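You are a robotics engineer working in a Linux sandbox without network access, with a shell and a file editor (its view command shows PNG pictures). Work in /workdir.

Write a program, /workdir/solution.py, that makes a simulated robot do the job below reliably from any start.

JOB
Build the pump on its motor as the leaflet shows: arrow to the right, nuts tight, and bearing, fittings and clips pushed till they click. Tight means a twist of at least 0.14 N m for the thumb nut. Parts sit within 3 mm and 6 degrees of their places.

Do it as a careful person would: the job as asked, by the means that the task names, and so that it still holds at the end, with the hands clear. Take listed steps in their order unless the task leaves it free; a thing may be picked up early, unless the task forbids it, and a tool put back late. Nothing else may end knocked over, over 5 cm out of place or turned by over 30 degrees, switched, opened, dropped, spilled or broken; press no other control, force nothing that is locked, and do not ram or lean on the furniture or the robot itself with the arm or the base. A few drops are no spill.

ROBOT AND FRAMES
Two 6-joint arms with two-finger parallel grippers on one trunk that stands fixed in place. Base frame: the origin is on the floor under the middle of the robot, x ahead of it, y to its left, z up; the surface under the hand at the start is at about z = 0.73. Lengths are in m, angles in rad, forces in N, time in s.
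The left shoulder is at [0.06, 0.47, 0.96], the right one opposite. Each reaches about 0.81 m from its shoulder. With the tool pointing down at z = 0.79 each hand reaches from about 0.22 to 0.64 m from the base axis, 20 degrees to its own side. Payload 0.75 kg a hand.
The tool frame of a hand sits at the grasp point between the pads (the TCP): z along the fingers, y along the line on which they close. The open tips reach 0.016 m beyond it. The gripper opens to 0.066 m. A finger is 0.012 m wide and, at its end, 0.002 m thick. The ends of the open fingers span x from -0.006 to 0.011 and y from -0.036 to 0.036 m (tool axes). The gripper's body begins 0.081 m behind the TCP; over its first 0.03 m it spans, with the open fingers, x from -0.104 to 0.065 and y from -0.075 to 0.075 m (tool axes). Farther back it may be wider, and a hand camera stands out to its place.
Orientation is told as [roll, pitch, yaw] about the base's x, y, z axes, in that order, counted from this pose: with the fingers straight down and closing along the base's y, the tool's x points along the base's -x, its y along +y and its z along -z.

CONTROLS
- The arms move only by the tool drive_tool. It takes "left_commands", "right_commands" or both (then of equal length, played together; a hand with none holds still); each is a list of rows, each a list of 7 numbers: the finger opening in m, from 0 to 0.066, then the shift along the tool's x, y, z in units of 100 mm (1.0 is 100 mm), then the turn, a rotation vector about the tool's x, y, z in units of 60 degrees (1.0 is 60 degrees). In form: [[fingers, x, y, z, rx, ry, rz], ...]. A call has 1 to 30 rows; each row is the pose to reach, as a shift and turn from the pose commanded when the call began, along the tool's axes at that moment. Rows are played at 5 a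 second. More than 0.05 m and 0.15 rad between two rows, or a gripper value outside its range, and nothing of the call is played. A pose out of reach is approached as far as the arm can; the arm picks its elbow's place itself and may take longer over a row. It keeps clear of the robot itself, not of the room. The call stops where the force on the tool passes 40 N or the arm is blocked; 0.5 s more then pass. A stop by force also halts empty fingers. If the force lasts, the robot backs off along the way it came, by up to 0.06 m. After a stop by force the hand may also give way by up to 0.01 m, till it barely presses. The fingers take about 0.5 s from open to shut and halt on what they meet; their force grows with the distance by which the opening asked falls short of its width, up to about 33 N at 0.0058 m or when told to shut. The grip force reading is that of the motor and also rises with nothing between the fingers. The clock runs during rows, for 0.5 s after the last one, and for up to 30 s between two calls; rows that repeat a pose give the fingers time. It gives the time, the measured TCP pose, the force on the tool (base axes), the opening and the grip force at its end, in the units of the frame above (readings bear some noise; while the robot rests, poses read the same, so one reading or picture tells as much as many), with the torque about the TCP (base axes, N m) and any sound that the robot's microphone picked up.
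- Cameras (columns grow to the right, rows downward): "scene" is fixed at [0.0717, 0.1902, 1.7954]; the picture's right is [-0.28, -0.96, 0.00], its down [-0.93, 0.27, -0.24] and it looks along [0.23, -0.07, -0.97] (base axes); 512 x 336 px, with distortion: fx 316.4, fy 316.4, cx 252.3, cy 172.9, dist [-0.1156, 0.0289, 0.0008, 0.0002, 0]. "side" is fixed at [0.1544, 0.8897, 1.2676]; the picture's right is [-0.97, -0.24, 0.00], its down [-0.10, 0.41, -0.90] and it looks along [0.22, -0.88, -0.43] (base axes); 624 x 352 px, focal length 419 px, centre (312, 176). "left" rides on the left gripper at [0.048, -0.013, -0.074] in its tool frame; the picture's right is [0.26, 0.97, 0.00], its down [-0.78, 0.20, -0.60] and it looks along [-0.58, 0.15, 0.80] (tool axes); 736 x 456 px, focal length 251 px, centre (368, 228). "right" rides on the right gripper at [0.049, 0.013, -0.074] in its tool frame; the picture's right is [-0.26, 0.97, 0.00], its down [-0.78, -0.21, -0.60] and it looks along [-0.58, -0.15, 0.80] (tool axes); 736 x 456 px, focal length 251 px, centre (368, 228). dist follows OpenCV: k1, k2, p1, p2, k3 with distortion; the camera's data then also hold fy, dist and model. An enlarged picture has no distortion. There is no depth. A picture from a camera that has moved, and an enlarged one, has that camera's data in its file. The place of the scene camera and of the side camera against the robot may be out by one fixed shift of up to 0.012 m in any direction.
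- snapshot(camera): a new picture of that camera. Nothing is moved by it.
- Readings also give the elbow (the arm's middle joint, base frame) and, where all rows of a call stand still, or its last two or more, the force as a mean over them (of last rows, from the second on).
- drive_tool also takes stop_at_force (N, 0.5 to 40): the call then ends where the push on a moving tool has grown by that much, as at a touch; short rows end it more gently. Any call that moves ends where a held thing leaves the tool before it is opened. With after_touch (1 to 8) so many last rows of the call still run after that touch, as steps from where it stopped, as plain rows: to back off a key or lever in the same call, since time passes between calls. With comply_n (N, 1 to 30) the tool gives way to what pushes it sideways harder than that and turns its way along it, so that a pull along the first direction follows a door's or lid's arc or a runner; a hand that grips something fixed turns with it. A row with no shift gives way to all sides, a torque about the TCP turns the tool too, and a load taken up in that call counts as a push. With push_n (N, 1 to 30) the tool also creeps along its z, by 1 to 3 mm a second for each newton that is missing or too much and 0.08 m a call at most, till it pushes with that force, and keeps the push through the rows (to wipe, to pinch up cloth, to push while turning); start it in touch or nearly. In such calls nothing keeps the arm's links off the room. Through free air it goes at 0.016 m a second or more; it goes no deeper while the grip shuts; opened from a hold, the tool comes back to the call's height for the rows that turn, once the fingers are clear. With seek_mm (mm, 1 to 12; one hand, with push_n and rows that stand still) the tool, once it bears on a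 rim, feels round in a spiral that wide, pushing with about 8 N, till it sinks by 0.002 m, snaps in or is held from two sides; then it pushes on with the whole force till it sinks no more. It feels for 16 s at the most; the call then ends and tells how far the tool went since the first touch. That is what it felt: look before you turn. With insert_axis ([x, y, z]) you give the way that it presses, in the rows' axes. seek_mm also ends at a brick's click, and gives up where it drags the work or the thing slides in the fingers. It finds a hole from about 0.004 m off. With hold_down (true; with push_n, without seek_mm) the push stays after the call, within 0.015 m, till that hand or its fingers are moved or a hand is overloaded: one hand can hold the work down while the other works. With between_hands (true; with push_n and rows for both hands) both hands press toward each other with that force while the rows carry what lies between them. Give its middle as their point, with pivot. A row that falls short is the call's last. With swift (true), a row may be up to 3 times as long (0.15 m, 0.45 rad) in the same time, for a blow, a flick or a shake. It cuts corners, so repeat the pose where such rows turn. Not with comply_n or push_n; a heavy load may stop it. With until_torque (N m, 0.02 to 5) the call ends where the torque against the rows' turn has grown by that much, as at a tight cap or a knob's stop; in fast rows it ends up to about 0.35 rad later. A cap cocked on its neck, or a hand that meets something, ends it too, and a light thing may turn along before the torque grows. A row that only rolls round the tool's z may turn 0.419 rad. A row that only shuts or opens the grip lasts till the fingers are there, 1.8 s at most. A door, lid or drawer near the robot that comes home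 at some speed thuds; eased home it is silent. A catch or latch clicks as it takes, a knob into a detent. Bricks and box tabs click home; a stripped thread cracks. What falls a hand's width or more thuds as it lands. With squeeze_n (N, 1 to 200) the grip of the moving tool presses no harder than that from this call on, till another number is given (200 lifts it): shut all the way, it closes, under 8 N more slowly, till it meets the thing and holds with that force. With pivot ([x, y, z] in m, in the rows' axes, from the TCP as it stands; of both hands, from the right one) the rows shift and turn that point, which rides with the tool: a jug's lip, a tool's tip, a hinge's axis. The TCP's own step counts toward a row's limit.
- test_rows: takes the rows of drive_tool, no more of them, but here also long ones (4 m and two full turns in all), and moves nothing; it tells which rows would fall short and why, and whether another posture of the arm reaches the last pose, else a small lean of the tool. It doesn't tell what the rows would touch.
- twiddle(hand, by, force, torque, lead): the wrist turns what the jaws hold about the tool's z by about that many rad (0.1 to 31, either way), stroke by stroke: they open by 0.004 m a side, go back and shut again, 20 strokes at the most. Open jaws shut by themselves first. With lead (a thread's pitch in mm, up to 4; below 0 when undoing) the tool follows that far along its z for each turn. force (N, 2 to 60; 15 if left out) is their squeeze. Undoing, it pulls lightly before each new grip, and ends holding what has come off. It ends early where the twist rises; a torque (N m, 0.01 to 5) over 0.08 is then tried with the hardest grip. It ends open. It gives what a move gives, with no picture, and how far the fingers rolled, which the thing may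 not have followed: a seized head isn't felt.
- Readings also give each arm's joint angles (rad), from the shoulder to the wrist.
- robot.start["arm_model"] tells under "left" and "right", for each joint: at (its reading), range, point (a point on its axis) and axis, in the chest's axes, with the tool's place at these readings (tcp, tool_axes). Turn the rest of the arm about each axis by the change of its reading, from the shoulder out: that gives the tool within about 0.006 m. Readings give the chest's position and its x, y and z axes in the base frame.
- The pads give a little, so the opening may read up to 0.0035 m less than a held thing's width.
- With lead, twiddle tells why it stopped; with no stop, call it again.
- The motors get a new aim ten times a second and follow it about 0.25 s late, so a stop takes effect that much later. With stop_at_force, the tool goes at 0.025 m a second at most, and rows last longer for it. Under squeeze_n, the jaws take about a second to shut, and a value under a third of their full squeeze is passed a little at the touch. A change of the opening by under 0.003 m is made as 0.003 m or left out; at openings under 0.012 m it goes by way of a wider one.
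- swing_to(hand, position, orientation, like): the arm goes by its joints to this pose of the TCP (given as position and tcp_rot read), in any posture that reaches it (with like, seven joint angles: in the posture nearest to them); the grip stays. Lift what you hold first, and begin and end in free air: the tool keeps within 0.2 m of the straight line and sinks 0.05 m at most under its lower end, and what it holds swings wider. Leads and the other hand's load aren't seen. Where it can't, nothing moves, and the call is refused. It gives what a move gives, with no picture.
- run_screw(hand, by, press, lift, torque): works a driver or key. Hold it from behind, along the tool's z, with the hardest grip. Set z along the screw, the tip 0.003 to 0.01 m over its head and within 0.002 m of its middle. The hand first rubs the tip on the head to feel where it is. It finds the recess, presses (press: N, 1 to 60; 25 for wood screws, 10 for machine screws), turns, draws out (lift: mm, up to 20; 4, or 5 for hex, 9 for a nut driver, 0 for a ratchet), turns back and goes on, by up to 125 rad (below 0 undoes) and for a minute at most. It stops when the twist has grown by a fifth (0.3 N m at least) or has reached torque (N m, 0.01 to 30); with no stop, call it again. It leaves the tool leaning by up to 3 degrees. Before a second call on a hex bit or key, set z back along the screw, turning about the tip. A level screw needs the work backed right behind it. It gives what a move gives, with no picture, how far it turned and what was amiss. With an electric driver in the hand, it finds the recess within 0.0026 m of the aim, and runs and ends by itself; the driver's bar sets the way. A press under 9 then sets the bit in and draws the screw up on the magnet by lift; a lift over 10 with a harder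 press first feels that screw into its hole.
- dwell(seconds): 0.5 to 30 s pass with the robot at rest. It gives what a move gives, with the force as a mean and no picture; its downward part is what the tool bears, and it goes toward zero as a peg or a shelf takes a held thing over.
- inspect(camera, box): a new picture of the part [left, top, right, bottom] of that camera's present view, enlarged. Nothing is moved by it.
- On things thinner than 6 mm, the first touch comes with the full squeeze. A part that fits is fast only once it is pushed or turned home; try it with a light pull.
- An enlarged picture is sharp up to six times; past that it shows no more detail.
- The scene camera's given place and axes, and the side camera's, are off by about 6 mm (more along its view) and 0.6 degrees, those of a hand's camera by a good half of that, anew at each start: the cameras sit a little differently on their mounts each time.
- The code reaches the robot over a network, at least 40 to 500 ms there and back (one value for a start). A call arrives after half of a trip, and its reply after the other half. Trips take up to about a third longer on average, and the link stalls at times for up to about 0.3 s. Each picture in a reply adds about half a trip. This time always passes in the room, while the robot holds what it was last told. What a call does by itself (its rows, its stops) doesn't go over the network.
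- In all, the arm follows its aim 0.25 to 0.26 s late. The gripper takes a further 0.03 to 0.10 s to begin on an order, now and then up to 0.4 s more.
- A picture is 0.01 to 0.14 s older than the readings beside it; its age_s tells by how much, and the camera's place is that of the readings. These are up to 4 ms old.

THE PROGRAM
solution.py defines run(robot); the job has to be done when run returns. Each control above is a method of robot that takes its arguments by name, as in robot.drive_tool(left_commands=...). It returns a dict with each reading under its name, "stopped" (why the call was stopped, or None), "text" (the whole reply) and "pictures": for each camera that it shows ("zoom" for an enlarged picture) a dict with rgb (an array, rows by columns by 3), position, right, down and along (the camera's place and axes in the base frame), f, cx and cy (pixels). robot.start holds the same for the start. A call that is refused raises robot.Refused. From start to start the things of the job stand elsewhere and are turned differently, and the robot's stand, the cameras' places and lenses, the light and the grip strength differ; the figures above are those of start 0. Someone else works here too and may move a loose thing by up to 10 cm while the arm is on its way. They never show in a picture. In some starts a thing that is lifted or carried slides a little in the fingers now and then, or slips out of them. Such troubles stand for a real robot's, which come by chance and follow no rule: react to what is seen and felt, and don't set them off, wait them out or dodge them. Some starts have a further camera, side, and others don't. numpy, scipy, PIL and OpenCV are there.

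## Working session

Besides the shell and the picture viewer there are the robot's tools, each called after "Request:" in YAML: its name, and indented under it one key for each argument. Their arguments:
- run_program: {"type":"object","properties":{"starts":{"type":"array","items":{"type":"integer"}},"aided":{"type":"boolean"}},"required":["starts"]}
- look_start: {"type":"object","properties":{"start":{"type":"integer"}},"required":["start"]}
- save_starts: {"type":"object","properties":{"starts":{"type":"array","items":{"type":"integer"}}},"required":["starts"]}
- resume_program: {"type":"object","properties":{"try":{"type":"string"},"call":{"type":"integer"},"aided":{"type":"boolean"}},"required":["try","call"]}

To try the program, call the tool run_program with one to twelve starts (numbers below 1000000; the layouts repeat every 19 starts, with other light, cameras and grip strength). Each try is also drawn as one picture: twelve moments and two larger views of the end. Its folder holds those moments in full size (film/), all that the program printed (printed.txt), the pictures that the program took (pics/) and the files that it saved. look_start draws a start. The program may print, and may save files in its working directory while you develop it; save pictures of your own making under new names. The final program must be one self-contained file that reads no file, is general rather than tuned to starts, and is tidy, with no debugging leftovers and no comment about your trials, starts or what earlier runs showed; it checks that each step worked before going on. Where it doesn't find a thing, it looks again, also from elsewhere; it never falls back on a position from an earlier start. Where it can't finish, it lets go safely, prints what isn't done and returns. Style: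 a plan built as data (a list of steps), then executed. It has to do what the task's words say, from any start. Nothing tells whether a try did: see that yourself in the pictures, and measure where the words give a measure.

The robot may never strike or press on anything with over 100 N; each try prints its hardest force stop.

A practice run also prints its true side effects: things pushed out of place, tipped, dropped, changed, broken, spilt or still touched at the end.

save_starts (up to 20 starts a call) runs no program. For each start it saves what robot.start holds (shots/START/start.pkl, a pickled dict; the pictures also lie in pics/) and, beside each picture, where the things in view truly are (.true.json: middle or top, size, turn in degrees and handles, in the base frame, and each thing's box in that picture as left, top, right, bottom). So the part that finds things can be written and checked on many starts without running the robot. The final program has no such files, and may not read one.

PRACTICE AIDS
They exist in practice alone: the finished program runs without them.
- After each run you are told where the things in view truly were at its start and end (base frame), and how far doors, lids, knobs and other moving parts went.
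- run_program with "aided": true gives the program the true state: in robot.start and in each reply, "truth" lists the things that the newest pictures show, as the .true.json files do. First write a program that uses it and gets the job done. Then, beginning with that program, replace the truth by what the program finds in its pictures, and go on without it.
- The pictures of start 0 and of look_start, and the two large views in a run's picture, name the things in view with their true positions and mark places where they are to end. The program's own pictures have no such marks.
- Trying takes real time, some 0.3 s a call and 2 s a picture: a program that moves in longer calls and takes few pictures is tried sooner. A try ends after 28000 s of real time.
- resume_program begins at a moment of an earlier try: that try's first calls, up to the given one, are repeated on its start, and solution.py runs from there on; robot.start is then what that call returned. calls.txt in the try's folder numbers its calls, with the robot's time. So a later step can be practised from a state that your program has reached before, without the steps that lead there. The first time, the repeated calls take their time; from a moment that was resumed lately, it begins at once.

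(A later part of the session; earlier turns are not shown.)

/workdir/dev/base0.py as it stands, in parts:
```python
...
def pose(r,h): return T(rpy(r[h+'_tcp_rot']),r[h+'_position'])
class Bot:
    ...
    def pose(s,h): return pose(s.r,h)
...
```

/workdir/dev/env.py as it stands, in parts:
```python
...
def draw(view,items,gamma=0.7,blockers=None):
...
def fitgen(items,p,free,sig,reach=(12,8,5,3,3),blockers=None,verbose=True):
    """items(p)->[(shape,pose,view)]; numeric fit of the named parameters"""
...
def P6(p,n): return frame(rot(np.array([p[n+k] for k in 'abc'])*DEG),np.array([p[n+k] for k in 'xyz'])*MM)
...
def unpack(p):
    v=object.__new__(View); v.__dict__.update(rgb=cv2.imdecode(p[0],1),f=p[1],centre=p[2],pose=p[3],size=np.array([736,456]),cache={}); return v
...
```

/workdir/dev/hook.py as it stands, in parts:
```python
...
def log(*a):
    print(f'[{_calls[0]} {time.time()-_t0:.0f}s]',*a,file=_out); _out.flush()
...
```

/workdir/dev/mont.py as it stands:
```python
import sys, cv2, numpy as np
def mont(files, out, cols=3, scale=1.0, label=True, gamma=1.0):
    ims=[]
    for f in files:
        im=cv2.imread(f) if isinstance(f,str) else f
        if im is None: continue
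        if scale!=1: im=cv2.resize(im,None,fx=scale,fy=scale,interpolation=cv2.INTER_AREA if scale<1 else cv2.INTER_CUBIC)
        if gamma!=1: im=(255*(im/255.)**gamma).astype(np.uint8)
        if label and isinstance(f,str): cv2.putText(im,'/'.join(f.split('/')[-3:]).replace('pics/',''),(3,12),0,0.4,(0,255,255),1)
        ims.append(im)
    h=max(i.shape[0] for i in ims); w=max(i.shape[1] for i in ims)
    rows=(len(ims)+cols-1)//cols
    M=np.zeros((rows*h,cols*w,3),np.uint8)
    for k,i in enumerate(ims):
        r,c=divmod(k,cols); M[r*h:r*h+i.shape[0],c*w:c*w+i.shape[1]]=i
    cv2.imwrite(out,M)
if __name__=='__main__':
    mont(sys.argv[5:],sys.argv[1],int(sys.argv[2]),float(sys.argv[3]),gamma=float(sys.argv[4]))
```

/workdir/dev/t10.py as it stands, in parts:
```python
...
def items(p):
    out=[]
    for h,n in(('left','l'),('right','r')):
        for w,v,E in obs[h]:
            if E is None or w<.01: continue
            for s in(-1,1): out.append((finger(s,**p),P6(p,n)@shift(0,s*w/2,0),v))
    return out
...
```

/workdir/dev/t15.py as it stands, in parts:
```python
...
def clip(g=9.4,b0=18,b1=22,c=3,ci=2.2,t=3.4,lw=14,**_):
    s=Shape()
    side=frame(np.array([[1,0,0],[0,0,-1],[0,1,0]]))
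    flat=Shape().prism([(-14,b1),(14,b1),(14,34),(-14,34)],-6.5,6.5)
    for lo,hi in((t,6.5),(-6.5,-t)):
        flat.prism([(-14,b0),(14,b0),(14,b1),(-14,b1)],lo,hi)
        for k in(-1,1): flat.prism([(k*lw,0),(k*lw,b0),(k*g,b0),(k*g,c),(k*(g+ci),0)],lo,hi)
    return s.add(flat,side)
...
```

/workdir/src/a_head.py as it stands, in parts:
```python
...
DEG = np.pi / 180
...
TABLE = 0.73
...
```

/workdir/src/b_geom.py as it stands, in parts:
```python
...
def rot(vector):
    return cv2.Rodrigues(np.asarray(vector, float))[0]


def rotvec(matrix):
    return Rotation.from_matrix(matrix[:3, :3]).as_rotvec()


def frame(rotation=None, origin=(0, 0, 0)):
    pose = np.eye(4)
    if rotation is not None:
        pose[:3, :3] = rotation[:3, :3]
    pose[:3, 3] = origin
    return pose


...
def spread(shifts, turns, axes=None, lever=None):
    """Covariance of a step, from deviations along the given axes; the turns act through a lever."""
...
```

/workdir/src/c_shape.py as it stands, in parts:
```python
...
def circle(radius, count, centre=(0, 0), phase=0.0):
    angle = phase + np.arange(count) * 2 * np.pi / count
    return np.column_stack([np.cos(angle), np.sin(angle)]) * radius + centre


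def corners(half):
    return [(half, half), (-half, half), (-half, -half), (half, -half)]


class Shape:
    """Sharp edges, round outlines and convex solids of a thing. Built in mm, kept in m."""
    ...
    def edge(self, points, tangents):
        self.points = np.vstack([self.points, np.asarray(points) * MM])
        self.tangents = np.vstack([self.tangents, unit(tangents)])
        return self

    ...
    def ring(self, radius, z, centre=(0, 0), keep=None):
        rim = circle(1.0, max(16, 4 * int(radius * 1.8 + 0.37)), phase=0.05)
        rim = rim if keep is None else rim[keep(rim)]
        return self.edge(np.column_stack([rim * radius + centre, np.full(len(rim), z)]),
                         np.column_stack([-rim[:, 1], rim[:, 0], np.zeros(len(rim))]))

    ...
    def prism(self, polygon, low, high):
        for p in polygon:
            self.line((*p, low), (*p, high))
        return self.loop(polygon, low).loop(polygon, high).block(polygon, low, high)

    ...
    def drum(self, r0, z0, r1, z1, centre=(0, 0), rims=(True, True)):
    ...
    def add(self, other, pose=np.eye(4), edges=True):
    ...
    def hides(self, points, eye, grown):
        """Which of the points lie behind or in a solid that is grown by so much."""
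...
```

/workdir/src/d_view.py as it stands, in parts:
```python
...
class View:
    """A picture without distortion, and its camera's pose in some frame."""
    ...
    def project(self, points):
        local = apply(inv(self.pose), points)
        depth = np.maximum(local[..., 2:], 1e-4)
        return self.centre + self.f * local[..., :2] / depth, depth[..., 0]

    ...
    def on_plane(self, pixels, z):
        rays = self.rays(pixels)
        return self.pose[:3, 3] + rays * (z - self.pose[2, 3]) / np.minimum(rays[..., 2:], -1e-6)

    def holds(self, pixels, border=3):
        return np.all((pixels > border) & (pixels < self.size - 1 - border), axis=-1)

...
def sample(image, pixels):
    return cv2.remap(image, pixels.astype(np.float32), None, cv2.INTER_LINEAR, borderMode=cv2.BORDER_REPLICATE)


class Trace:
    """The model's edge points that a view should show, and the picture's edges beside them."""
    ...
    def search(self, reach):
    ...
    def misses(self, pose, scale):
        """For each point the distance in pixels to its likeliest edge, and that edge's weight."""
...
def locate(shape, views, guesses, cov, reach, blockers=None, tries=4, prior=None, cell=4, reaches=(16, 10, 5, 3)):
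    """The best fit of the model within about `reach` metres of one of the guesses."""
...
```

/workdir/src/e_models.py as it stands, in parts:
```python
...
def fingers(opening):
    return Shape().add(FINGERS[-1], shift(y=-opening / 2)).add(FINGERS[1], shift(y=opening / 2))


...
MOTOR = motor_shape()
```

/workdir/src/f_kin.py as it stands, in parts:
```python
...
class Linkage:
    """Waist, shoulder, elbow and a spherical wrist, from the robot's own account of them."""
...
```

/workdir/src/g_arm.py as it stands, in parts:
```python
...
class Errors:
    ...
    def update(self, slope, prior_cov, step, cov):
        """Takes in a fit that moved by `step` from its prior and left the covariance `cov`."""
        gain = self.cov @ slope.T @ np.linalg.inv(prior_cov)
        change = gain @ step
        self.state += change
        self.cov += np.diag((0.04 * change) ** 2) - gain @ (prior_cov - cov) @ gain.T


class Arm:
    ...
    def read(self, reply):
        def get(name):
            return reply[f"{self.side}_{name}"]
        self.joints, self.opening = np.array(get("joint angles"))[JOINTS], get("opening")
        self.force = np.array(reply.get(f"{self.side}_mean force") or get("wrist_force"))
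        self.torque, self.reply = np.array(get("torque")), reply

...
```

```bash
cd /workdir/dev && cat >> env.py <<'EOF'
def truth(s):
    out={}
    for f in glob.glob(f'/workdir/shots/{s%19}/pics/*.true.json'):
        for t in json.load(open(f))['things']: out[(t['name'],tuple(t['centre']))]=t
    return list(out.values())
EOF
cat > t22.py <<'EOF'
from env import *
from collections import defaultdict
D=defaultdict(list)
for s in (0,14):
    views,M,state=pickle.load(open(f'../runs/013_start{s}/views.pkl','rb'))
    print(s,M[:3,3],[t['name'] for t in truth(s)].__len__())
    xs=np.arange(.72,.2,-.002); ys=np.arange(.6,-.6,-.002)
    G=np.stack([*np.meshgrid(xs,ys,indexing='ij'),np.full((len(xs),len(ys)),.738)],-1)
    for k in range(2,24,3):
        v=unpack(views[k][0]); px,d=v.project(G); im=sample(v.rgb.astype(np.float32),px); ok=v.holds(px)
        def F(im):
            L=np.log(im+6); return np.stack([L[...,1],L[...,0]-L[...,1],L[...,2]-L[...,1]],-1)
        f=F(im); wood=ok&(f[...,2]<-.18)&(f[...,1]>.08); m=np.median(f[wood],0)
        if k in(2,5): print(m,np.quantile(f[wood]-m,[.01,.05,.95,.99],axis=0).T.round(2).tolist())
        for t in truth(s):
            c=np.array(t['centre']); p=v.project(c)[0]
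            if not v.holds(p,15) or Shape().add(fingers(.066),views[k][1]).hides(c[None],v.pose[:3,3],.005)[0] or Shape().add(MOTOR,M).hides(c[None],v.pose[:3,3],.005)[0]: continue
            r=min(t['size'])*.4 if 'cart' in t['name'] or 'clip' in t['name'] or 'fit' in t['name'] else t['size'][0]*.4
            pts=c+np.array([[a,b,0] for a in np.linspace(-r,r,7) for b in np.linspace(-r,r,7)])
            D[t['name']].append(np.median(F(sample(v.rgb.astype(np.float32),v.project(pts)[0][None])[0]),0)-m)
for n,v in D.items(): print(f'{n:18s}',len(v),np.quantile(v,[.1,.5,.9],axis=0).T.round(2).tolist())
EOF
python3 t22.py; python3 -c "
import json,glob
for s in range(19):
    import env
    print(s,len(env.truth(s)),sorted(set(t['name'] for t in env.truth(s))-{'bearing housing','pump diaphragm','valve plate','valve cartridge','pump cover','drive bearing','thumb nut','port fitting','port clip'}))
" | tr '\n' ' '
```

```text
0 [0.457 0.    0.732] 16
[ 4.502  0.195 -0.327] [[-1.58, -1.44, 0.19, 0.26], [-0.09, -0.07, 0.03, 0.17], [-0.35, -0.06, 0.13, 0.14]]
[ 4.468  0.199 -0.336] [[-1.51, -1.07, 0.15, 0.19], [-0.09, -0.05, 0.03, 0.16], [-0.32, -0.06, 0.09, 0.14]]
14 [0.409 0.206 0.733] 16
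[ 4.394  0.22  -0.308] [[-1.57, -1.47, 0.24, 0.31], [-0.1, -0.08, 0.03, 0.08], [-0.13, -0.05, 0.1, 0.13]]
[ 4.529  0.221 -0.312] [[-1.46, -1.3, 0.19, 0.26], [-0.1, -0.06, 0.03, 0.16], [-0.33, -0.06, 0.1, 0.12]]
bearing housing    5 [[0.12, 0.3, 0.32], [-0.17, -0.17, -0.16], [0.24, 0.25, 0.26]]
pump diaphragm     6 [[0.12, 0.16, 0.18], [0.16, 0.17, 0.17], [-0.35, -0.34, -0.32]]
valve plate        6 [[0.54, 0.62, 0.78], [-0.16, -0.16, -0.15], [0.23, 0.23, 0.24]]
valve cartridge    13 [[-0.84, -0.51, -0.32], [0.12, 0.26, 0.68], [0.01, 0.05, 0.08]]
drive bearing      5 [[-0.37, -0.01, 0.34], [-0.04, -0.01, 0.09], [0.02, 0.04, 0.1]]
thumb nut          18 [[-0.46, -0.35, -0.15], [0.06, 0.08, 0.1], [-0.47, -0.43, -0.33]]
port fitting       10 [[-0.19, 0.01, 0.11], [-0.18, -0.17, -0.11], [0.15, 0.23, 0.25]]
pump cover         3 [[-0.91, -0.79, -0.43], [-0.15, -0.14, -0.14], [0.2, 0.22, 0.26]]
port clip          4 [[-0.27, -0.2, -0.19], [-0.71, -0.64, -0.59], [0.76, 0.77, 0.78]]
0 16 [] 1 16 [] 2 16 [] 3 16 [] 4 16 [] 5 16 [] 6 16 [] 7 16 [] 8 16 [] 9 16 [] 10 16 [] 11 16 [] 12 16 [] 13 16 [] 14 16 [] 15 16 [] 16 16 [] 17 16 [] 18 16 [] 
```

```bash
cd /workdir/dev && cat > t23.py <<'EOF'
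from env import *
ims=[]
for s,k in((0,2),(0,14),(14,2),(14,17)):
    views,M,state=pickle.load(open(f'../runs/013_start{s}/views.pkl','rb'))
    v=unpack(views[k][0]); im=cv2.GaussianBlur(v.rgb.astype(np.float32),(0,0),.8)
    L=np.log(im+6); f=np.dstack([L[...,1],L[...,0]-L[...,1],L[...,2]-L[...,1]]); wood=(f[...,2]<-.18)&(f[...,1]>.08)&(f[...,0]>3.8)
    f-=np.median(f[wood],0)
    d=np.hypot(f[...,1]/.1,f[...,2]/.15)
    ims+=[np.ascontiguousarray(v.rgb[:300,:,::-1]),cv2.applyColorMap(np.clip(d*100,0,255).astype(np.uint8),cv2.COLORMAP_JET)[:300]]
mont(ims,'m.png',2,1)
EOF
python3 t23.py
```

```text
(no output)
```

View /workdir/dev/m.png

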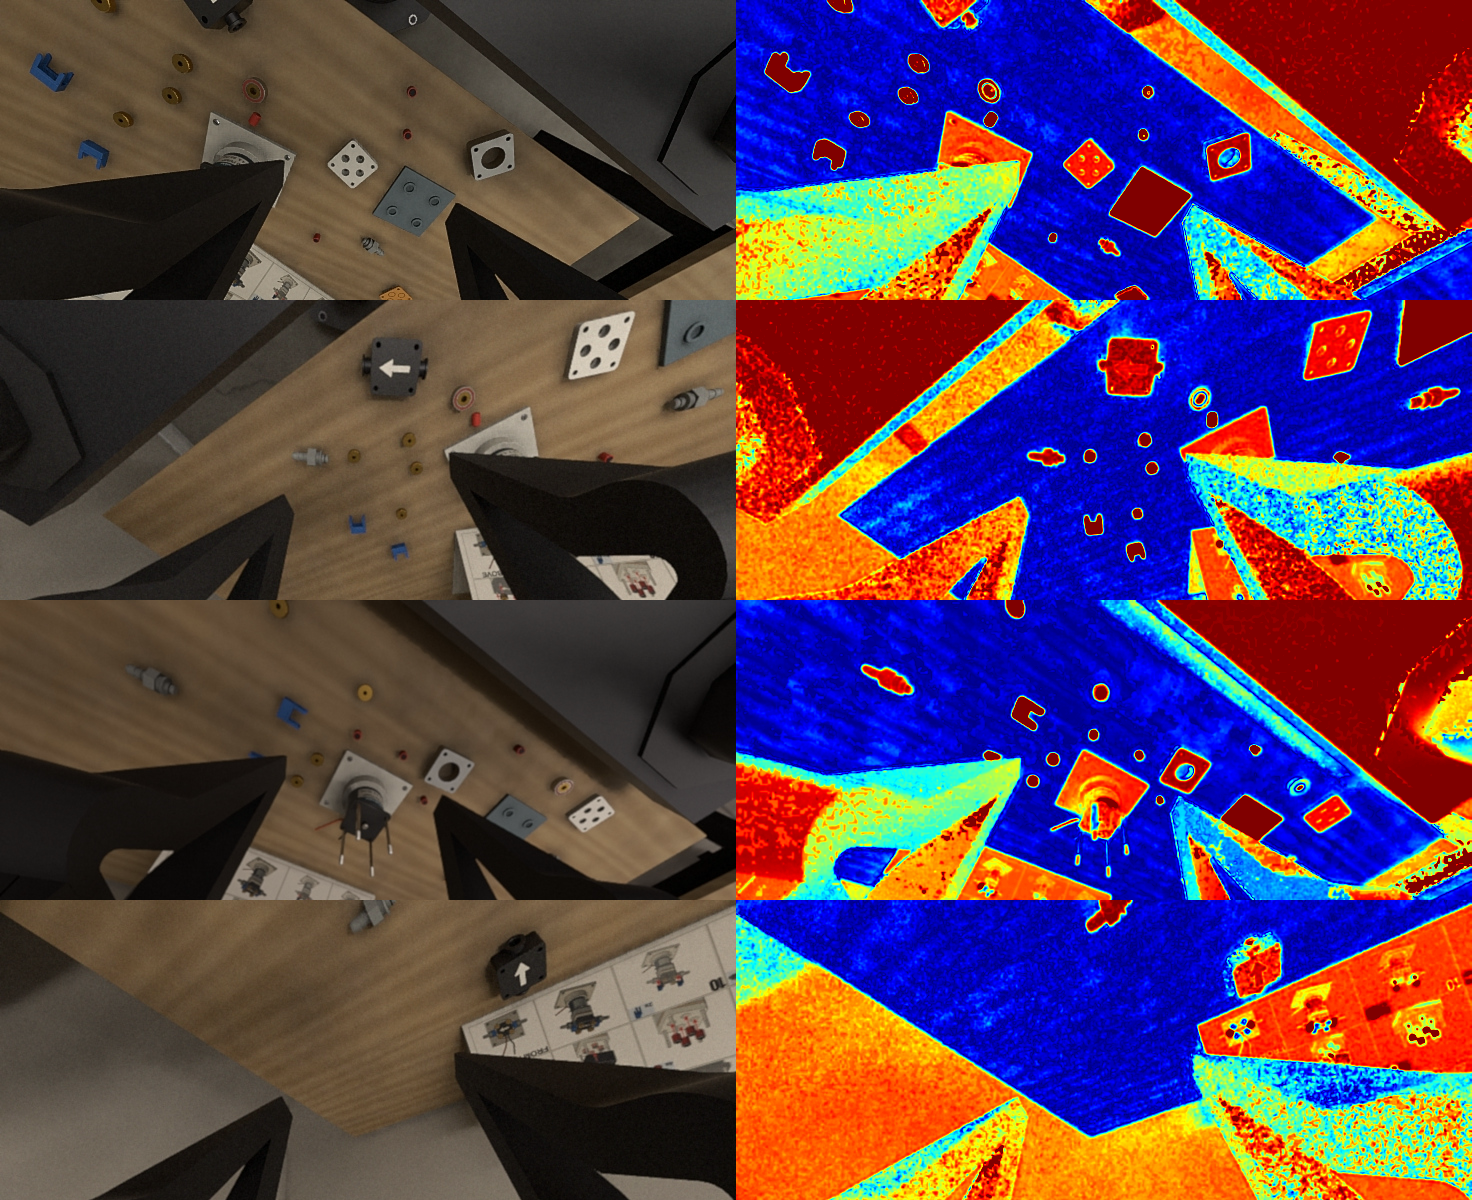

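```bash
cd /workdir/dev && cat t17.py | head -40; cat > t24.py <<'EOF'
from env import *
def sview(s,name):
    st=pickle.load(open(f'../shots/{s}/start.pkl','rb'))
    if name not in st['pictures']: return None
    p=dict(st['pictures'][name])
    if p.get('dist') is not None:
        K=np.array([[p['f'],0,p['cx']],[0,p.get('fy',p['f']),p['cy']],[0,0,1]]); K2=K.copy(); K2[1,1]=p['f']
        p['rgb']=cv2.undistort(np.asarray(p['rgb']),K,np.array(p['dist']),None,K2)
    return View(p)
if __name__=='__main__':
    ims=[np.ascontiguousarray(sview(s,'scene').rgb[:,:,::-1]) for s in range(1,13)]
    mont(ims,'m.png',4,.75,gamma=.8)
    print([s for s in range(19) if sview(s,'side')])
    print(pickle.load(open('motors.pkl','rb')))
EOF
python3 t24.py | cut -c1-1500 | head -30
```

```text
from env import *
from scipy.optimize import least_squares
np.set_printoptions(precision=1)
for s in(1,22):
    log=pickle.load(open(f'/workdir/runs/011_start{s}/fr.pkl','rb'))
    for part in(0,1):
        seg=log[part*59:(part+1)*59]
        if s==1:
            for e in seg[:7]+seg[-2:]: print('  e',(e[0][-1]-e[2])*1000,'F',np.array(e[3][:3]),e[1])
        for j in range(6):
            def sim(x):
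                bias,b,tau,tv=x; out=[]
                for k in range(7,len(seg)):
                    q=seg[k-1][2][j] ; T=seg[k][1]-seg[k-1][1]-.4; u=(seg[k][0][-1][j]-q)*1000-bias; u0=u
                    for _ in range(40):
                        dt=T/40; ex=np.sign(u)*max(abs(u)-b,0); u-=ex*(1-np.exp(-dt/abs(tv)))+np.clip(u,-b,b)*(1-np.exp(-dt/abs(tau)))
                    out.append((u0-u)-(seg[k][2][j]-q)*1000)
                return np.array(out)
            r=least_squares(sim,[0,5,8,.2],bounds=([-50,0,.5,.03],[50,30,1000,3])); print(s,part,j,'bias,b,tau,tv',r.x.round(2).tolist(),'rms',r.fun.std().round(2))
[0, 1, 2, 3, 4, 5, 6, 7, 8, 9, 10, 11, 12, 13, 14, 15, 16, 17, 18]
{0: array([[ 1.   , -0.003, -0.002,  0.464],
       [ 0.003,  1.   ,  0.003, -0.005],
       [ 0.002, -0.003,  1.   ,  0.733],
       [ 0.   ,  0.   ,  0.   ,  1.   ]]), 1: array([[ 1.   , -0.003, -0.002,  0.409],
       [ 0.003,  1.   , -0.001, -0.095],
       [ 0.002,  0.001,  1.   ,  0.738],
       [ 0.   ,  0.   ,  0.   ,  1.   ]]), 2: array([[ 1.   ,  0.005,  0.007,  0.446],
       [-0.005,  1.   ,  0.002,  0.145],
       [-0.007, -0.002,  1.   ,  0.732],
       [ 0.   ,  0.   ,  0.   ,  1.   ]]), 3: array([[ 1.   , -0.007, -0.003,  0.412],
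       [ 0.007,  1.   ,  0.002,  0.009],
       [ 0.003, -0.002,  1.   ,  0.728],
       [ 0.   ,  0.   ,  0.   ,  1.   ]]), 4: array([[ 1.   , -0.   , -0.003,  0.502],
       [ 0.   ,  1.   , -0.002,  0.008],
       [ 0.003,  0.002,  1.   ,  0.731],
       [ 0.   ,  0.   ,  0.   ,  1.   ]]), 5: array([[ 1.   ,  0.009, -0.002,  0.453],
       [-0.009,  1.   ,  0.003, -0.058],
       [ 0.002, -0.003,  1.   ,  0.729],
       [ 0.   ,  0.   ,  0.   ,  1.   ]]), 6: array([[ 1.   ,  0.004,  0.003,  0.456],
       [-0.004,  1.   ,  0.002, -0.058],
       [-0.003, -0.002,  1.   ,  0.732],
       [ 0.   ,  0.   ,  0.   ,  1.   ]]), 7: array([[ 1.   , -0.014, -0.005,  0.419],
       [ 0.014,  1.   ,  0.002, -0.103],
       [ 0.005, -0.002,  1.   ,  0.731],
       [ 0.   ,  0.   ,  0.   ,  1.   ]]), 8: array([[ 1.   ,  0.004, -0.003,  0.421],
       [-0.004,  1.   , -0.   ,  0.091],
       [ 0.003,  0.   ,  1.   ,  0.737],
       [ 0.   ,  0.   ,  0.   ,  1.   ]]), 9: array([[ 1.   ,  0.001, -0.   ,  0.412],
       [-0.001,  1.   ,  0.002,  0.095],
```

View /workdir/dev/m.png

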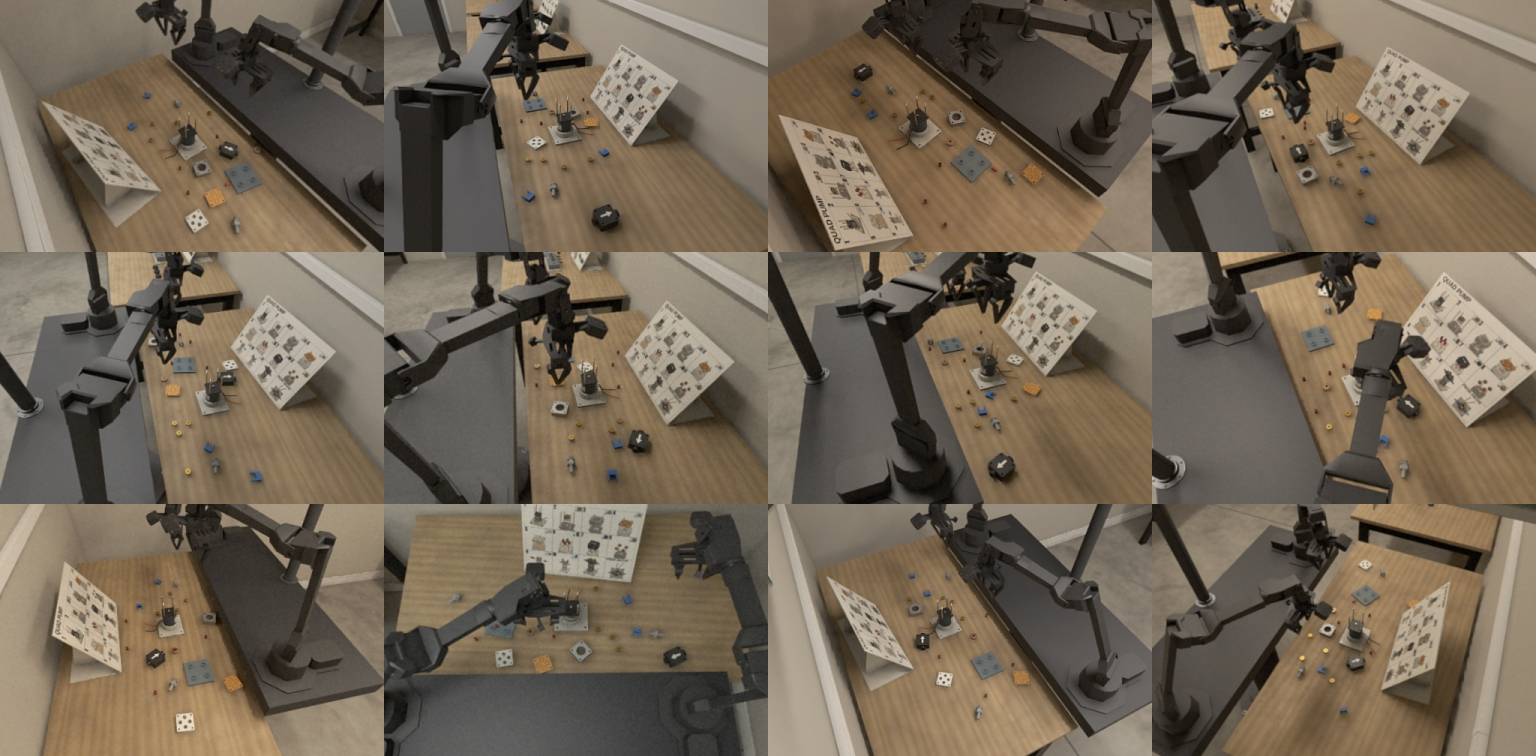

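```bash
cd /workdir/dev && cat > t25.py <<'EOF'
from env import *
from t24 import sview
M=pickle.load(open('motors.pkl','rb'))
def board(W,H,lean):
    s,c=np.sin(lean*DEG),np.cos(lean*DEG)
    P=[(0,-W/2,0),(0,W/2,0),(H*s,W/2,H*c),(H*s,-W/2,H*c)]
    sh=Shape()
    for a,b in zip(P,P[1:]+P[:1]):
        a,b=np.array(a),np.array(b); k=(np.arange(60)[:,None]+.5)/60; sh.edge(a+k*(b-a),np.tile(b-a,(60,1)))
    return sh
from scipy.optimize import least_squares
va,vb=sview(0,'side'),View.__new__(View)
sc=sview(0,'scene')
st=pickle.load(open('../shots/0/start.pkl','rb'))['pictures']['scene']
K=np.array([[st['f'],0,st['cx']],[0,st['f'],st['cy']],[0,0,1]])
u=cv2.undistortPoints(np.array([[[164,7],[299,11],[177,92],[293,95]]],float),K,np.array(st['dist']),P=K)[0]
for a,b in zip([(48,126),(203,86),(99,261)],u):
    r=least_squares(lambda p:np.r_[va.project(p)[0]-a,sc.project(p)[0]-b],[.7,0,.8]); print(r.x,r.fun)
print(sc.on_plane(u[2:],TABLE))
ims=[]
for s in range(19):
    vs=[sview(s,n) for n in('scene','side')]
    best=None
    for dy in(-60,-30,0,30,60):
        p=dict(x=M[s][0,3]*1000+220,y=M[s][1,3]*1000+dy,z=730,a=0,b=0,c=0,W=420,H=297,lean=35)
        it=lambda p:[(board(p['W'],p['H'],p['lean']),P6(p,''),v) for v in vs]
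        p=fitgen(it,p,['x','y','c','W','H','lean'],dict(x=30,y=50,c=3,W=10,H=10,lean=3),reach=(16,10,6,3),verbose=False)
        sup=np.mean([Trace(*i).search(3).misses(i[1],1.5)[1].mean() for i in it(p)])
        if best is None or sup>best[0]: best=sup,p
    sup,p=best; print(s,f'{sup:.2f}',M[s][:2,3],np.array([p['x']-M[s][0,3]*1000,p['y']-M[s][1,3]*1000]+[p[k] for k in('c','W','H','lean')]).round(1))
EOF
python3 t25.py
```

```text
[0.843 0.252 1.006] [ 0.184  0.124 -0.225 -0.249]
[]
0 0.40 [ 0.464 -0.005] [214.9  65.2  -3.3 428.1 288.4  30.1]
1 0.74 [ 0.409 -0.095] [227.2 -83.    9.2 424.5 287.8  32.2]
2 0.74 [0.446 0.145] [226.8  51.   -1.4 409.7 304.9  30.5]
3 0.85 [0.412 0.009] [233.1  51.5  -9.2 433.  299.3  31.1]
4 0.90 [0.502 0.008] [208.8 -40.3   4.7 426.7 304.   29.6]
5 0.84 [ 0.453 -0.058] [230.5 107.    7.  425.8 299.5  30.3]
6 0.85 [ 0.456 -0.058] [235.7   6.7   1.8 422.7 303.5  29.3]
7 0.52 [ 0.419 -0.103] [235.4  86.9   2.  377.1 305.2  28.8]
8 0.82 [0.421 0.091] [231.2 -52.9   5.2 430.4 309.6  28.4]
9 0.72 [0.412 0.095] [223.   17.6   2.5 418.8 321.9  28.4]
10 0.68 [ 0.409 -0.107] [174.7 -15.5  -3.2 418.6 300.   28.3]
11 0.65 [ 0.404 -0.105] [237.5 -54.8   7.2 416.9 278.5  29.9]
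12 0.44 [0.45  0.153] [205.3  74.    2.6 412.8 335.6  41.8]
13 0.42 [ 0.461 -0.044] [257.6 104.    0.2 408.9 262.7  34.7]
14 0.66 [0.417 0.201] [221.4 -53.8  -0.4 400.2 297.9  29.5]
15 0.81 [ 0.499 -0.195] [201.7 -78.2   0.8 423.1 302.5  30.4]
16 0.72 [ 0.412 -0.084] [235.2 -23.5  -4.8 439.2 309.3  30.6]
17 0.53 [ 0.465 -0.055] [209.8  60.5   2.4 405.3 311.2  32.5]
18 0.60 [ 0.416 -0.093] [248.2 -47.3   1.1 406.4 280.7  28.8]
```

```bash
cd /workdir/dev && cat > t26.py <<'EOF'
from env import *
from t24 import sview
def plate(x,W,z0,z1):
    sh=Shape()
    def L(a,b):
        a,b=np.array(a,float),np.array(b,float); k=(np.arange(80)[:,None]+.5)/80; sh.edge(a+k*(b-a),np.tile(b-a,(80,1)))
    L((x,-W,z1),(x,W,z1)); L((x,-W,z0),(x,W,z0))
    for s in(-1,1): L((x,s*W,z1),(-200,s*W,z1)); L((x,s*W,z0),(x,s*W,z1))
    return sh
vs=[sview(s,'scene') for s in(1,3,9,11)]
p=dict(x=150,W=620,z0=790,z1=830)
from scipy.optimize import least_squares
ims=[]
for v in vs:
    im=(255*(v.rgb[:,:,::-1]/255.)**.6).astype(np.uint8).copy()
    for q in v.project(plate(**p).points)[0]: cv2.circle(im,(int(q[0]),int(q[1])),1,(0,255,0),-1)
    ims.append(im)
mont(ims,'m.png',2,1.4)
EOF
python3 t26.py
```

```text
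(no output)
```

View /workdir/dev/m.png

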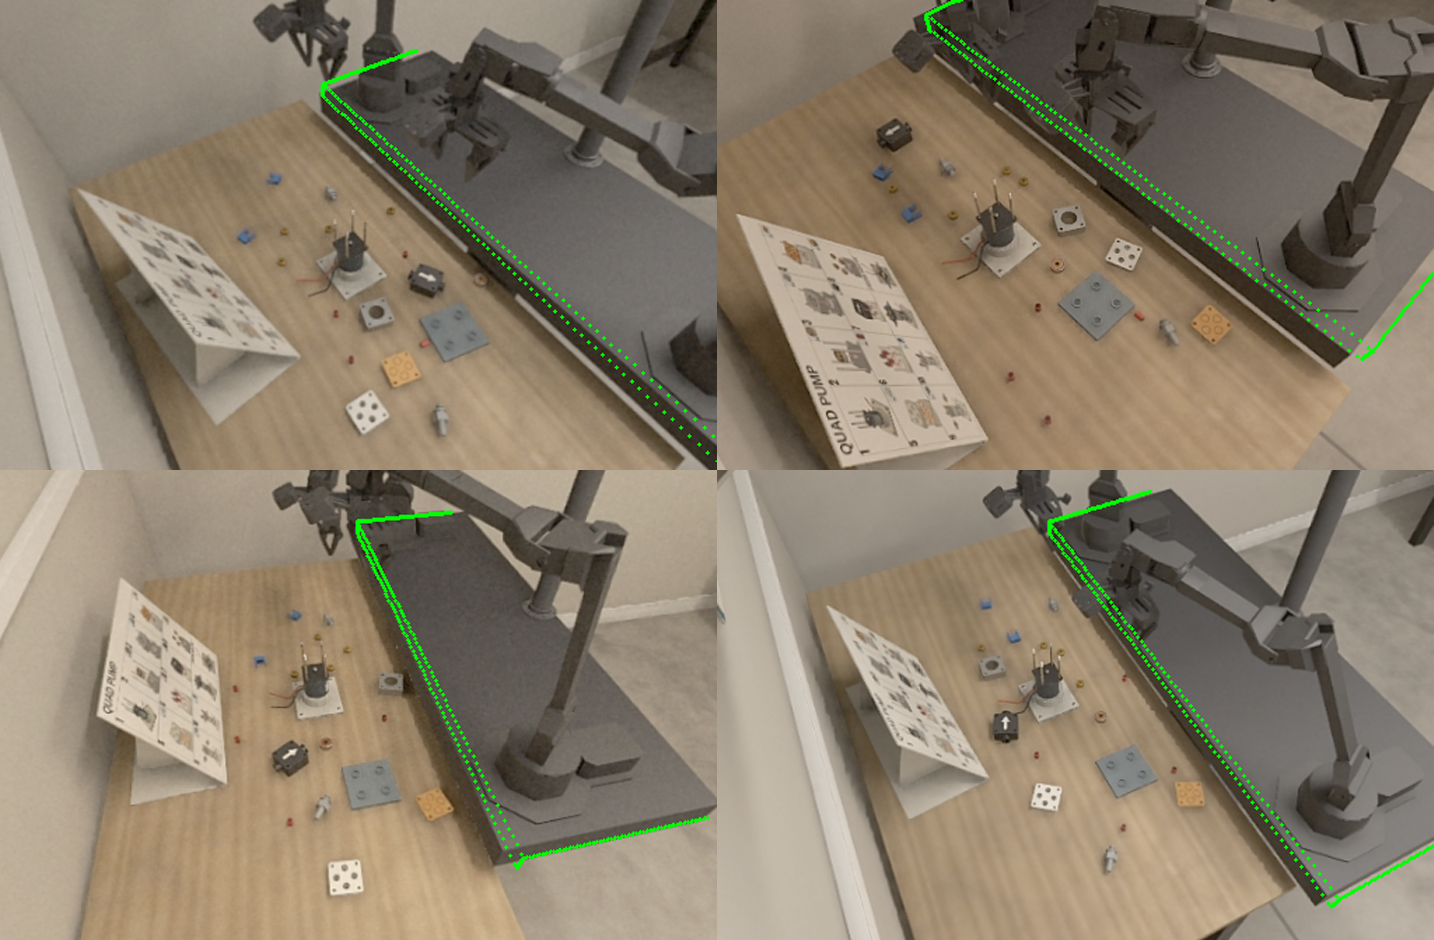

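```bash
cd /workdir/dev && cat > t26b.py <<'EOF'
exec(open('t26.py').read().split('vs=[')[0])
vs=[sview(s,'scene') for s in(1,3,9,11,12,2,5,6)]+[sview(s,'side') for s in(0,1,2,3,4,5)]
for x in(170,185):
  p=dict(x=x,W=605,z0=785,z1=830)
  p=fitgen(lambda p:[(plate(**p),np.eye(4),v) for v in vs],p,list(p),20.,reach=(6,4,3))
ims=[]
for v in vs[1:3]+vs[8:10]:
    im=(255*(v.rgb[:,:,::-1]/255.)**.6).astype(np.uint8).copy()
    for q in v.project(plate(**p).points[::3])[0]: cv2.circle(im,(int(q[0]),int(q[1])),1,(0,255,0),-1)
    ims.append(im)
mont(ims,'m.png',2,1.)
print(sorted((t['centre'][0]-max(t['size'][:2])/2,t['name'],s) for s in range(19) for t in truth(s))[:12])
EOF
python3 t26b.py
```

```text
x=164.28(0.12), W=599.91(0.19), z0=770.74(0.29), z1=823.56(0.22) | support [0.33 0.13 0.14 0.36 0.49 0.37 0.26 0.08 0.1  0.01 0.38 0.32 0.06 0.37]
x=179.36(0.12), W=600.24(0.20), z0=783.24(0.29), z1=824.38(0.22) | support [0.25 0.26 0.25 0.32 0.06 0.09 0.12 0.38 0.54 0.04 0.02 0.6  0.11 0.38]
[(0.1795, 'drive bearing', 1), (0.192, 'bearing housing', 9), (0.199, 'pump diaphragm', 9), (0.2, 'pump diaphragm', 10), (0.207, 'valve cartridge', 11), (0.214, 'valve plate', 14), (0.2145, 'drive bearing', 16), (0.216, 'pump diaphragm', 11), (0.217, 'pump diaphragm', 3), (0.2175, 'drive bearing', 14), (0.219, 'bearing housing', 18), (0.219, 'valve cartridge', 14)]
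```

View /workdir/dev/m.png

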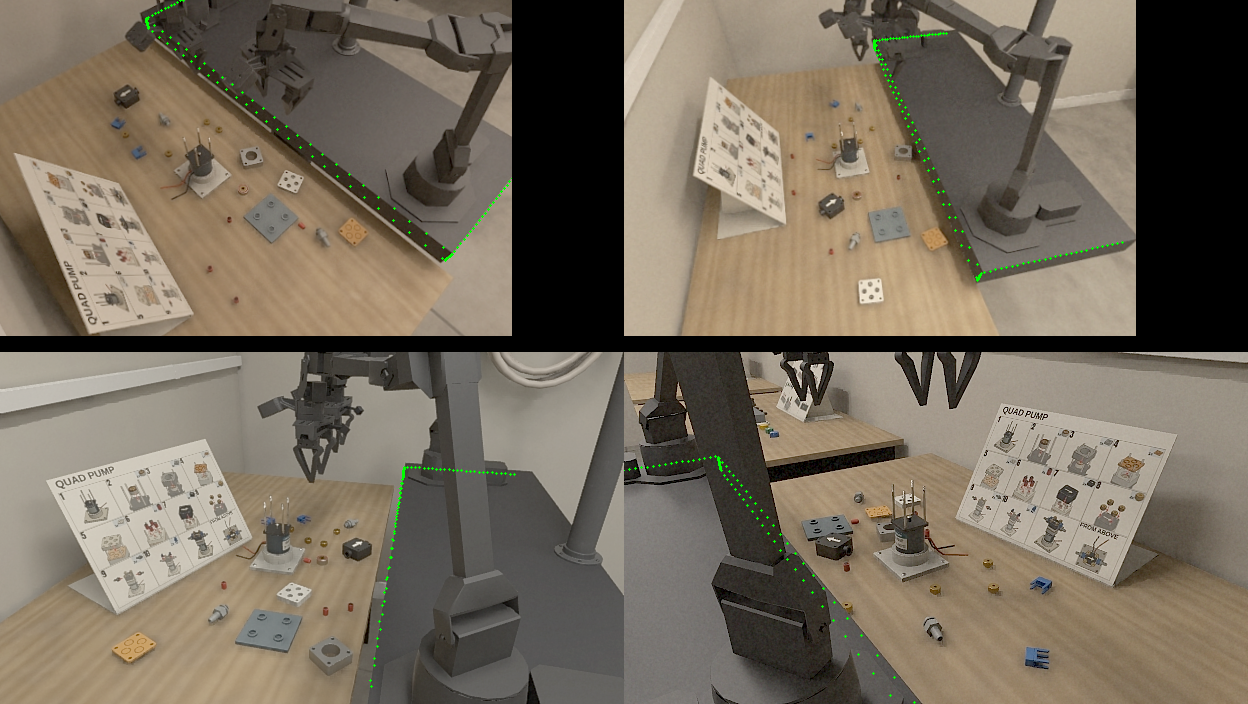

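```bash
cd /workdir/dev && cat > t26c.py <<'EOF'
exec(open('t26.py').read().split('vs=[')[0])
vs=[]
for s in(0,14):
    views,M,state=pickle.load(open(f'../runs/013_start{s}/views.pkl','rb'))
    vs+=[unpack(views[k][0]) for k in range(2,24,3)]
for x in(165,180):
  p=dict(x=x,W=600,z0=780,z1=830)
  p=fitgen(lambda p:[(plate(**p),np.eye(4),v) for v in vs],p,list(p),20.,reach=(14,8,4,3))
ims=[]
for v in vs[0:2]+vs[4:6]:
    im=(255*(v.rgb[:,:,::-1]/255.)**.5).astype(np.uint8).copy()
    for q in v.project(plate(**p).points)[0]:
        if v.holds(q): cv2.circle(im,(int(q[0]),int(q[1])),1,(0,255,0),-1)
    ims.append(im[:330])
mont(ims,'m.png',2,.9)
EOF
python3 t26c.py
```

```text
x=175.66(0.14), W=601.47(0.42), z0=834.27(1.28), z1=837.64(0.49) | support [0.21 0.26 0.53 0.71 0.15 0.53 0.01 0.01]
x=184.89(0.12), W=601.47(0.42), z0=836.57(1.37), z1=837.66(0.49) | support [0.1  0.17 0.71 0.8  0.12 0.47 0.12 0.02]
```

View /workdir/dev/m.png

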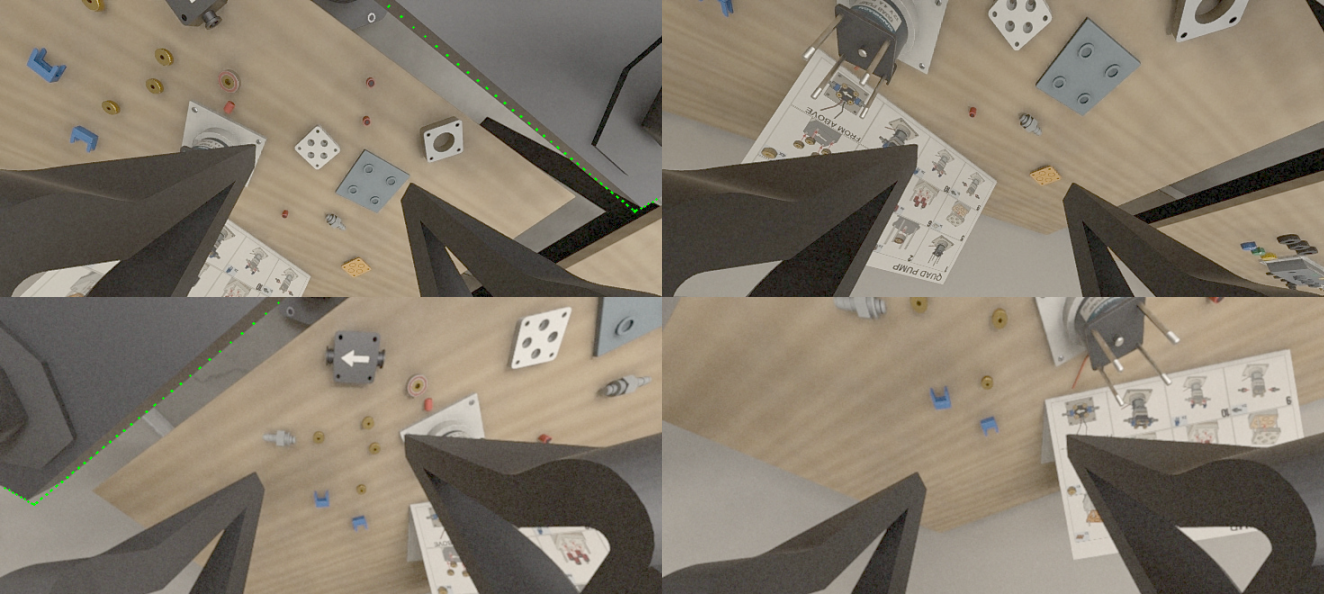

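```bash
cd /workdir/dev && python3 -c "
from env import *
from collections import Counter
c=Counter((t['name'],t['tilt'],round(t['foot_top_z'][0],3)) for s in range(19) for t in truth(s))
for k in sorted(c): print(k,c[k])
st=pickle.load(open('../shots/0/start.pkl','rb'))
L=Linkage(st['arm_model']['left'],st['chest position']); print(L.limits,L.zero,L.wrist_in_tool,L.length,L.shoulder)
print([ (s,t['centre'],t['tilt']) for s in range(19) for t in truth(s) if (t['name']=='valve cartridge' and (t['tilt'] or t['centre'][2]>.745)) or (t['name']=='port clip' and t['tilt']!=90)])
"; ls ../start0/pics ../pics | head -20
```

```text
('bearing housing', 0, 0.73) 19
('drive bearing', 0, 0.73) 19
('port clip', 0, 0.73) 1
('port clip', 90, 0.73) 19
('port fitting', 90, 0.73) 38
('pump cover', 0, 0.73) 19
('pump diaphragm', 0, 0.73) 19
('thumb nut', 0, 0.73) 76
('valve cartridge', 0, 0.73) 68
('valve cartridge', 0, 0.739) 1
('valve cartridge', 0, 0.74) 2
('valve cartridge', 90, 0.728) 1
('valve cartridge', 90, 0.729) 3
('valve plate', 0, 0.73) 19
[[-3.054  3.054]
 [-1.815  1.222]
 [ 0.035  3.107]
 [-3.054  3.054]
 [-1.833  2.199]
 [-3.054  3.054]] [0.915 0.341 1.257 0.    0.    0.   ] [-0.  -0.  -0.2] 0.6058640333965779 [0.06 0.47 0.96]
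[(0, [0.386, -0.007, 0.736], 90), (1, [0.392, 0.136, 0.736], 90), (3, [0.328, 0.303, 0.736], 90), (10, [0.372, 0.173, 0.748], 0), (12, [0.374, 0.346, 0.736], 90), (15, [0.544, -0.166, 0.749], 0), (16, [0.419, -0.045, 0.749], 0), (18, [0.488, -0.351, 0.747], 0)]
../pics:

../start0/pics:
000_left.json
000_left.png
000_right.json
000_right.png
000_scene.json
000_scene.png
000_side.json
000_side.png
```

```bash
cd /workdir/dev && cat > t27.py <<'EOF'
from env import *
ims=[]
views,M,state=pickle.load(open(f'../runs/013_start0/views.pkl','rb'))
for c,r in(((.39,.25,.735),.085),((.386,-.007,.736),.025),((.295,.192,.739),.025)):
  n=0
  for k in range(24):
    if k%3==2: continue
    v=unpack(views[k][0]); p,d=v.project(np.array(c)); R=int(r*v.f/d)
    if v.holds(p,R*.6) and n<4 and not Shape().add(fingers(.066),views[k][1]).add(MOTOR,M).hides(np.array([c]),v.pose[:3,3],.003)[0]:
        n+=1; im=cv2.resize(cv2.getRectSubPix(v.rgb,(2*R,2*R),tuple(p)),(300,300),interpolation=cv2.INTER_CUBIC)[:,:,::-1].copy(); cv2.putText(im,str(k),(4,20),0,.6,(0,255,255),2); ims.append(im)
mont(ims,'m.png',5,1,gamma=.75)
EOF
python3 t27.py
```

```text
(no output)
```

View /workdir/dev/m.png

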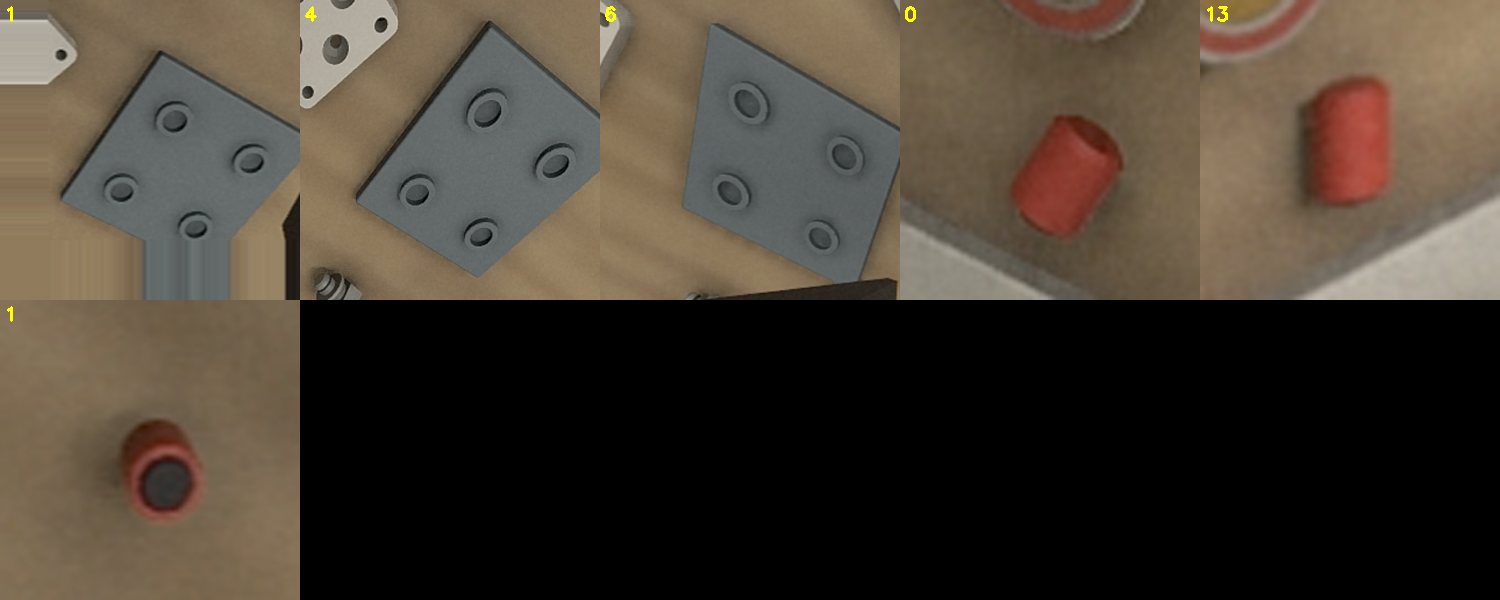

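```bash
cd /workdir/dev && cat > t28.py <<'EOF'
from env import *
views,M,state=pickle.load(open(f'../runs/013_start0/views.pkl','rb'))
def holder(half,h,o,r0,r1,h1):
    sh=Shape().prism(corners(half),0,h)
    for c in corners(o): sh.drum(r1,h,r1,h1,c).ring(r0,h1,c)
    return sh
vs=[unpack(views[k][0]) for k in(4,6,1,2,5,8)]
d=dict(half=50,h=6,o=25,r0=6.5,r1=9,h1=10)
f=locate(holder(**d),vs[:1],[frame(rot(a*DEG*Z),(.39,.25,TABLE)) for a in range(0,90,10)],spread((.03,.03,.003),(.02,.02,.3)),.04)
print(f.support,f.pose[:3,3])
p=dict(d); 
for i in range(2):
    p.update({f'{i}{k}':x for k,x in zip('xyzabc',[*f.pose[:3,3]*1000,*rotvec(f.pose)/DEG])})
free=list(d)+[f'{i}{k}' for i in range(2) for k in 'xyc']
p=fitgen(lambda p:[(holder(**{k:p[k] for k in d}),P6(p,str(i)),vs[i]) for i in range(2)],p,free,4.,reach=(16,12,8,5,3))
mont([draw(vs[i],[(holder(**{k:p[k] for k in d}),P6(p,str(i)))]) for i in range(2)],'m.png',2,1)
EOF
python3 t28.py
```

```text
0.668614263302638 [0.388 0.274 0.736]
half=51.77(0.07), h=0.75(0.26), o=26.23(0.05), r0=8.71(0.30), r1=7.92(0.05), h1=2.86(0.23), 0x=389.77(0.09), 0y=275.82(0.11), 0c=0.12(0.06), 1x=389.97(0.10), 1y=273.29(0.08), 1c=0.51(0.07) | support [0.74 0.74]
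```

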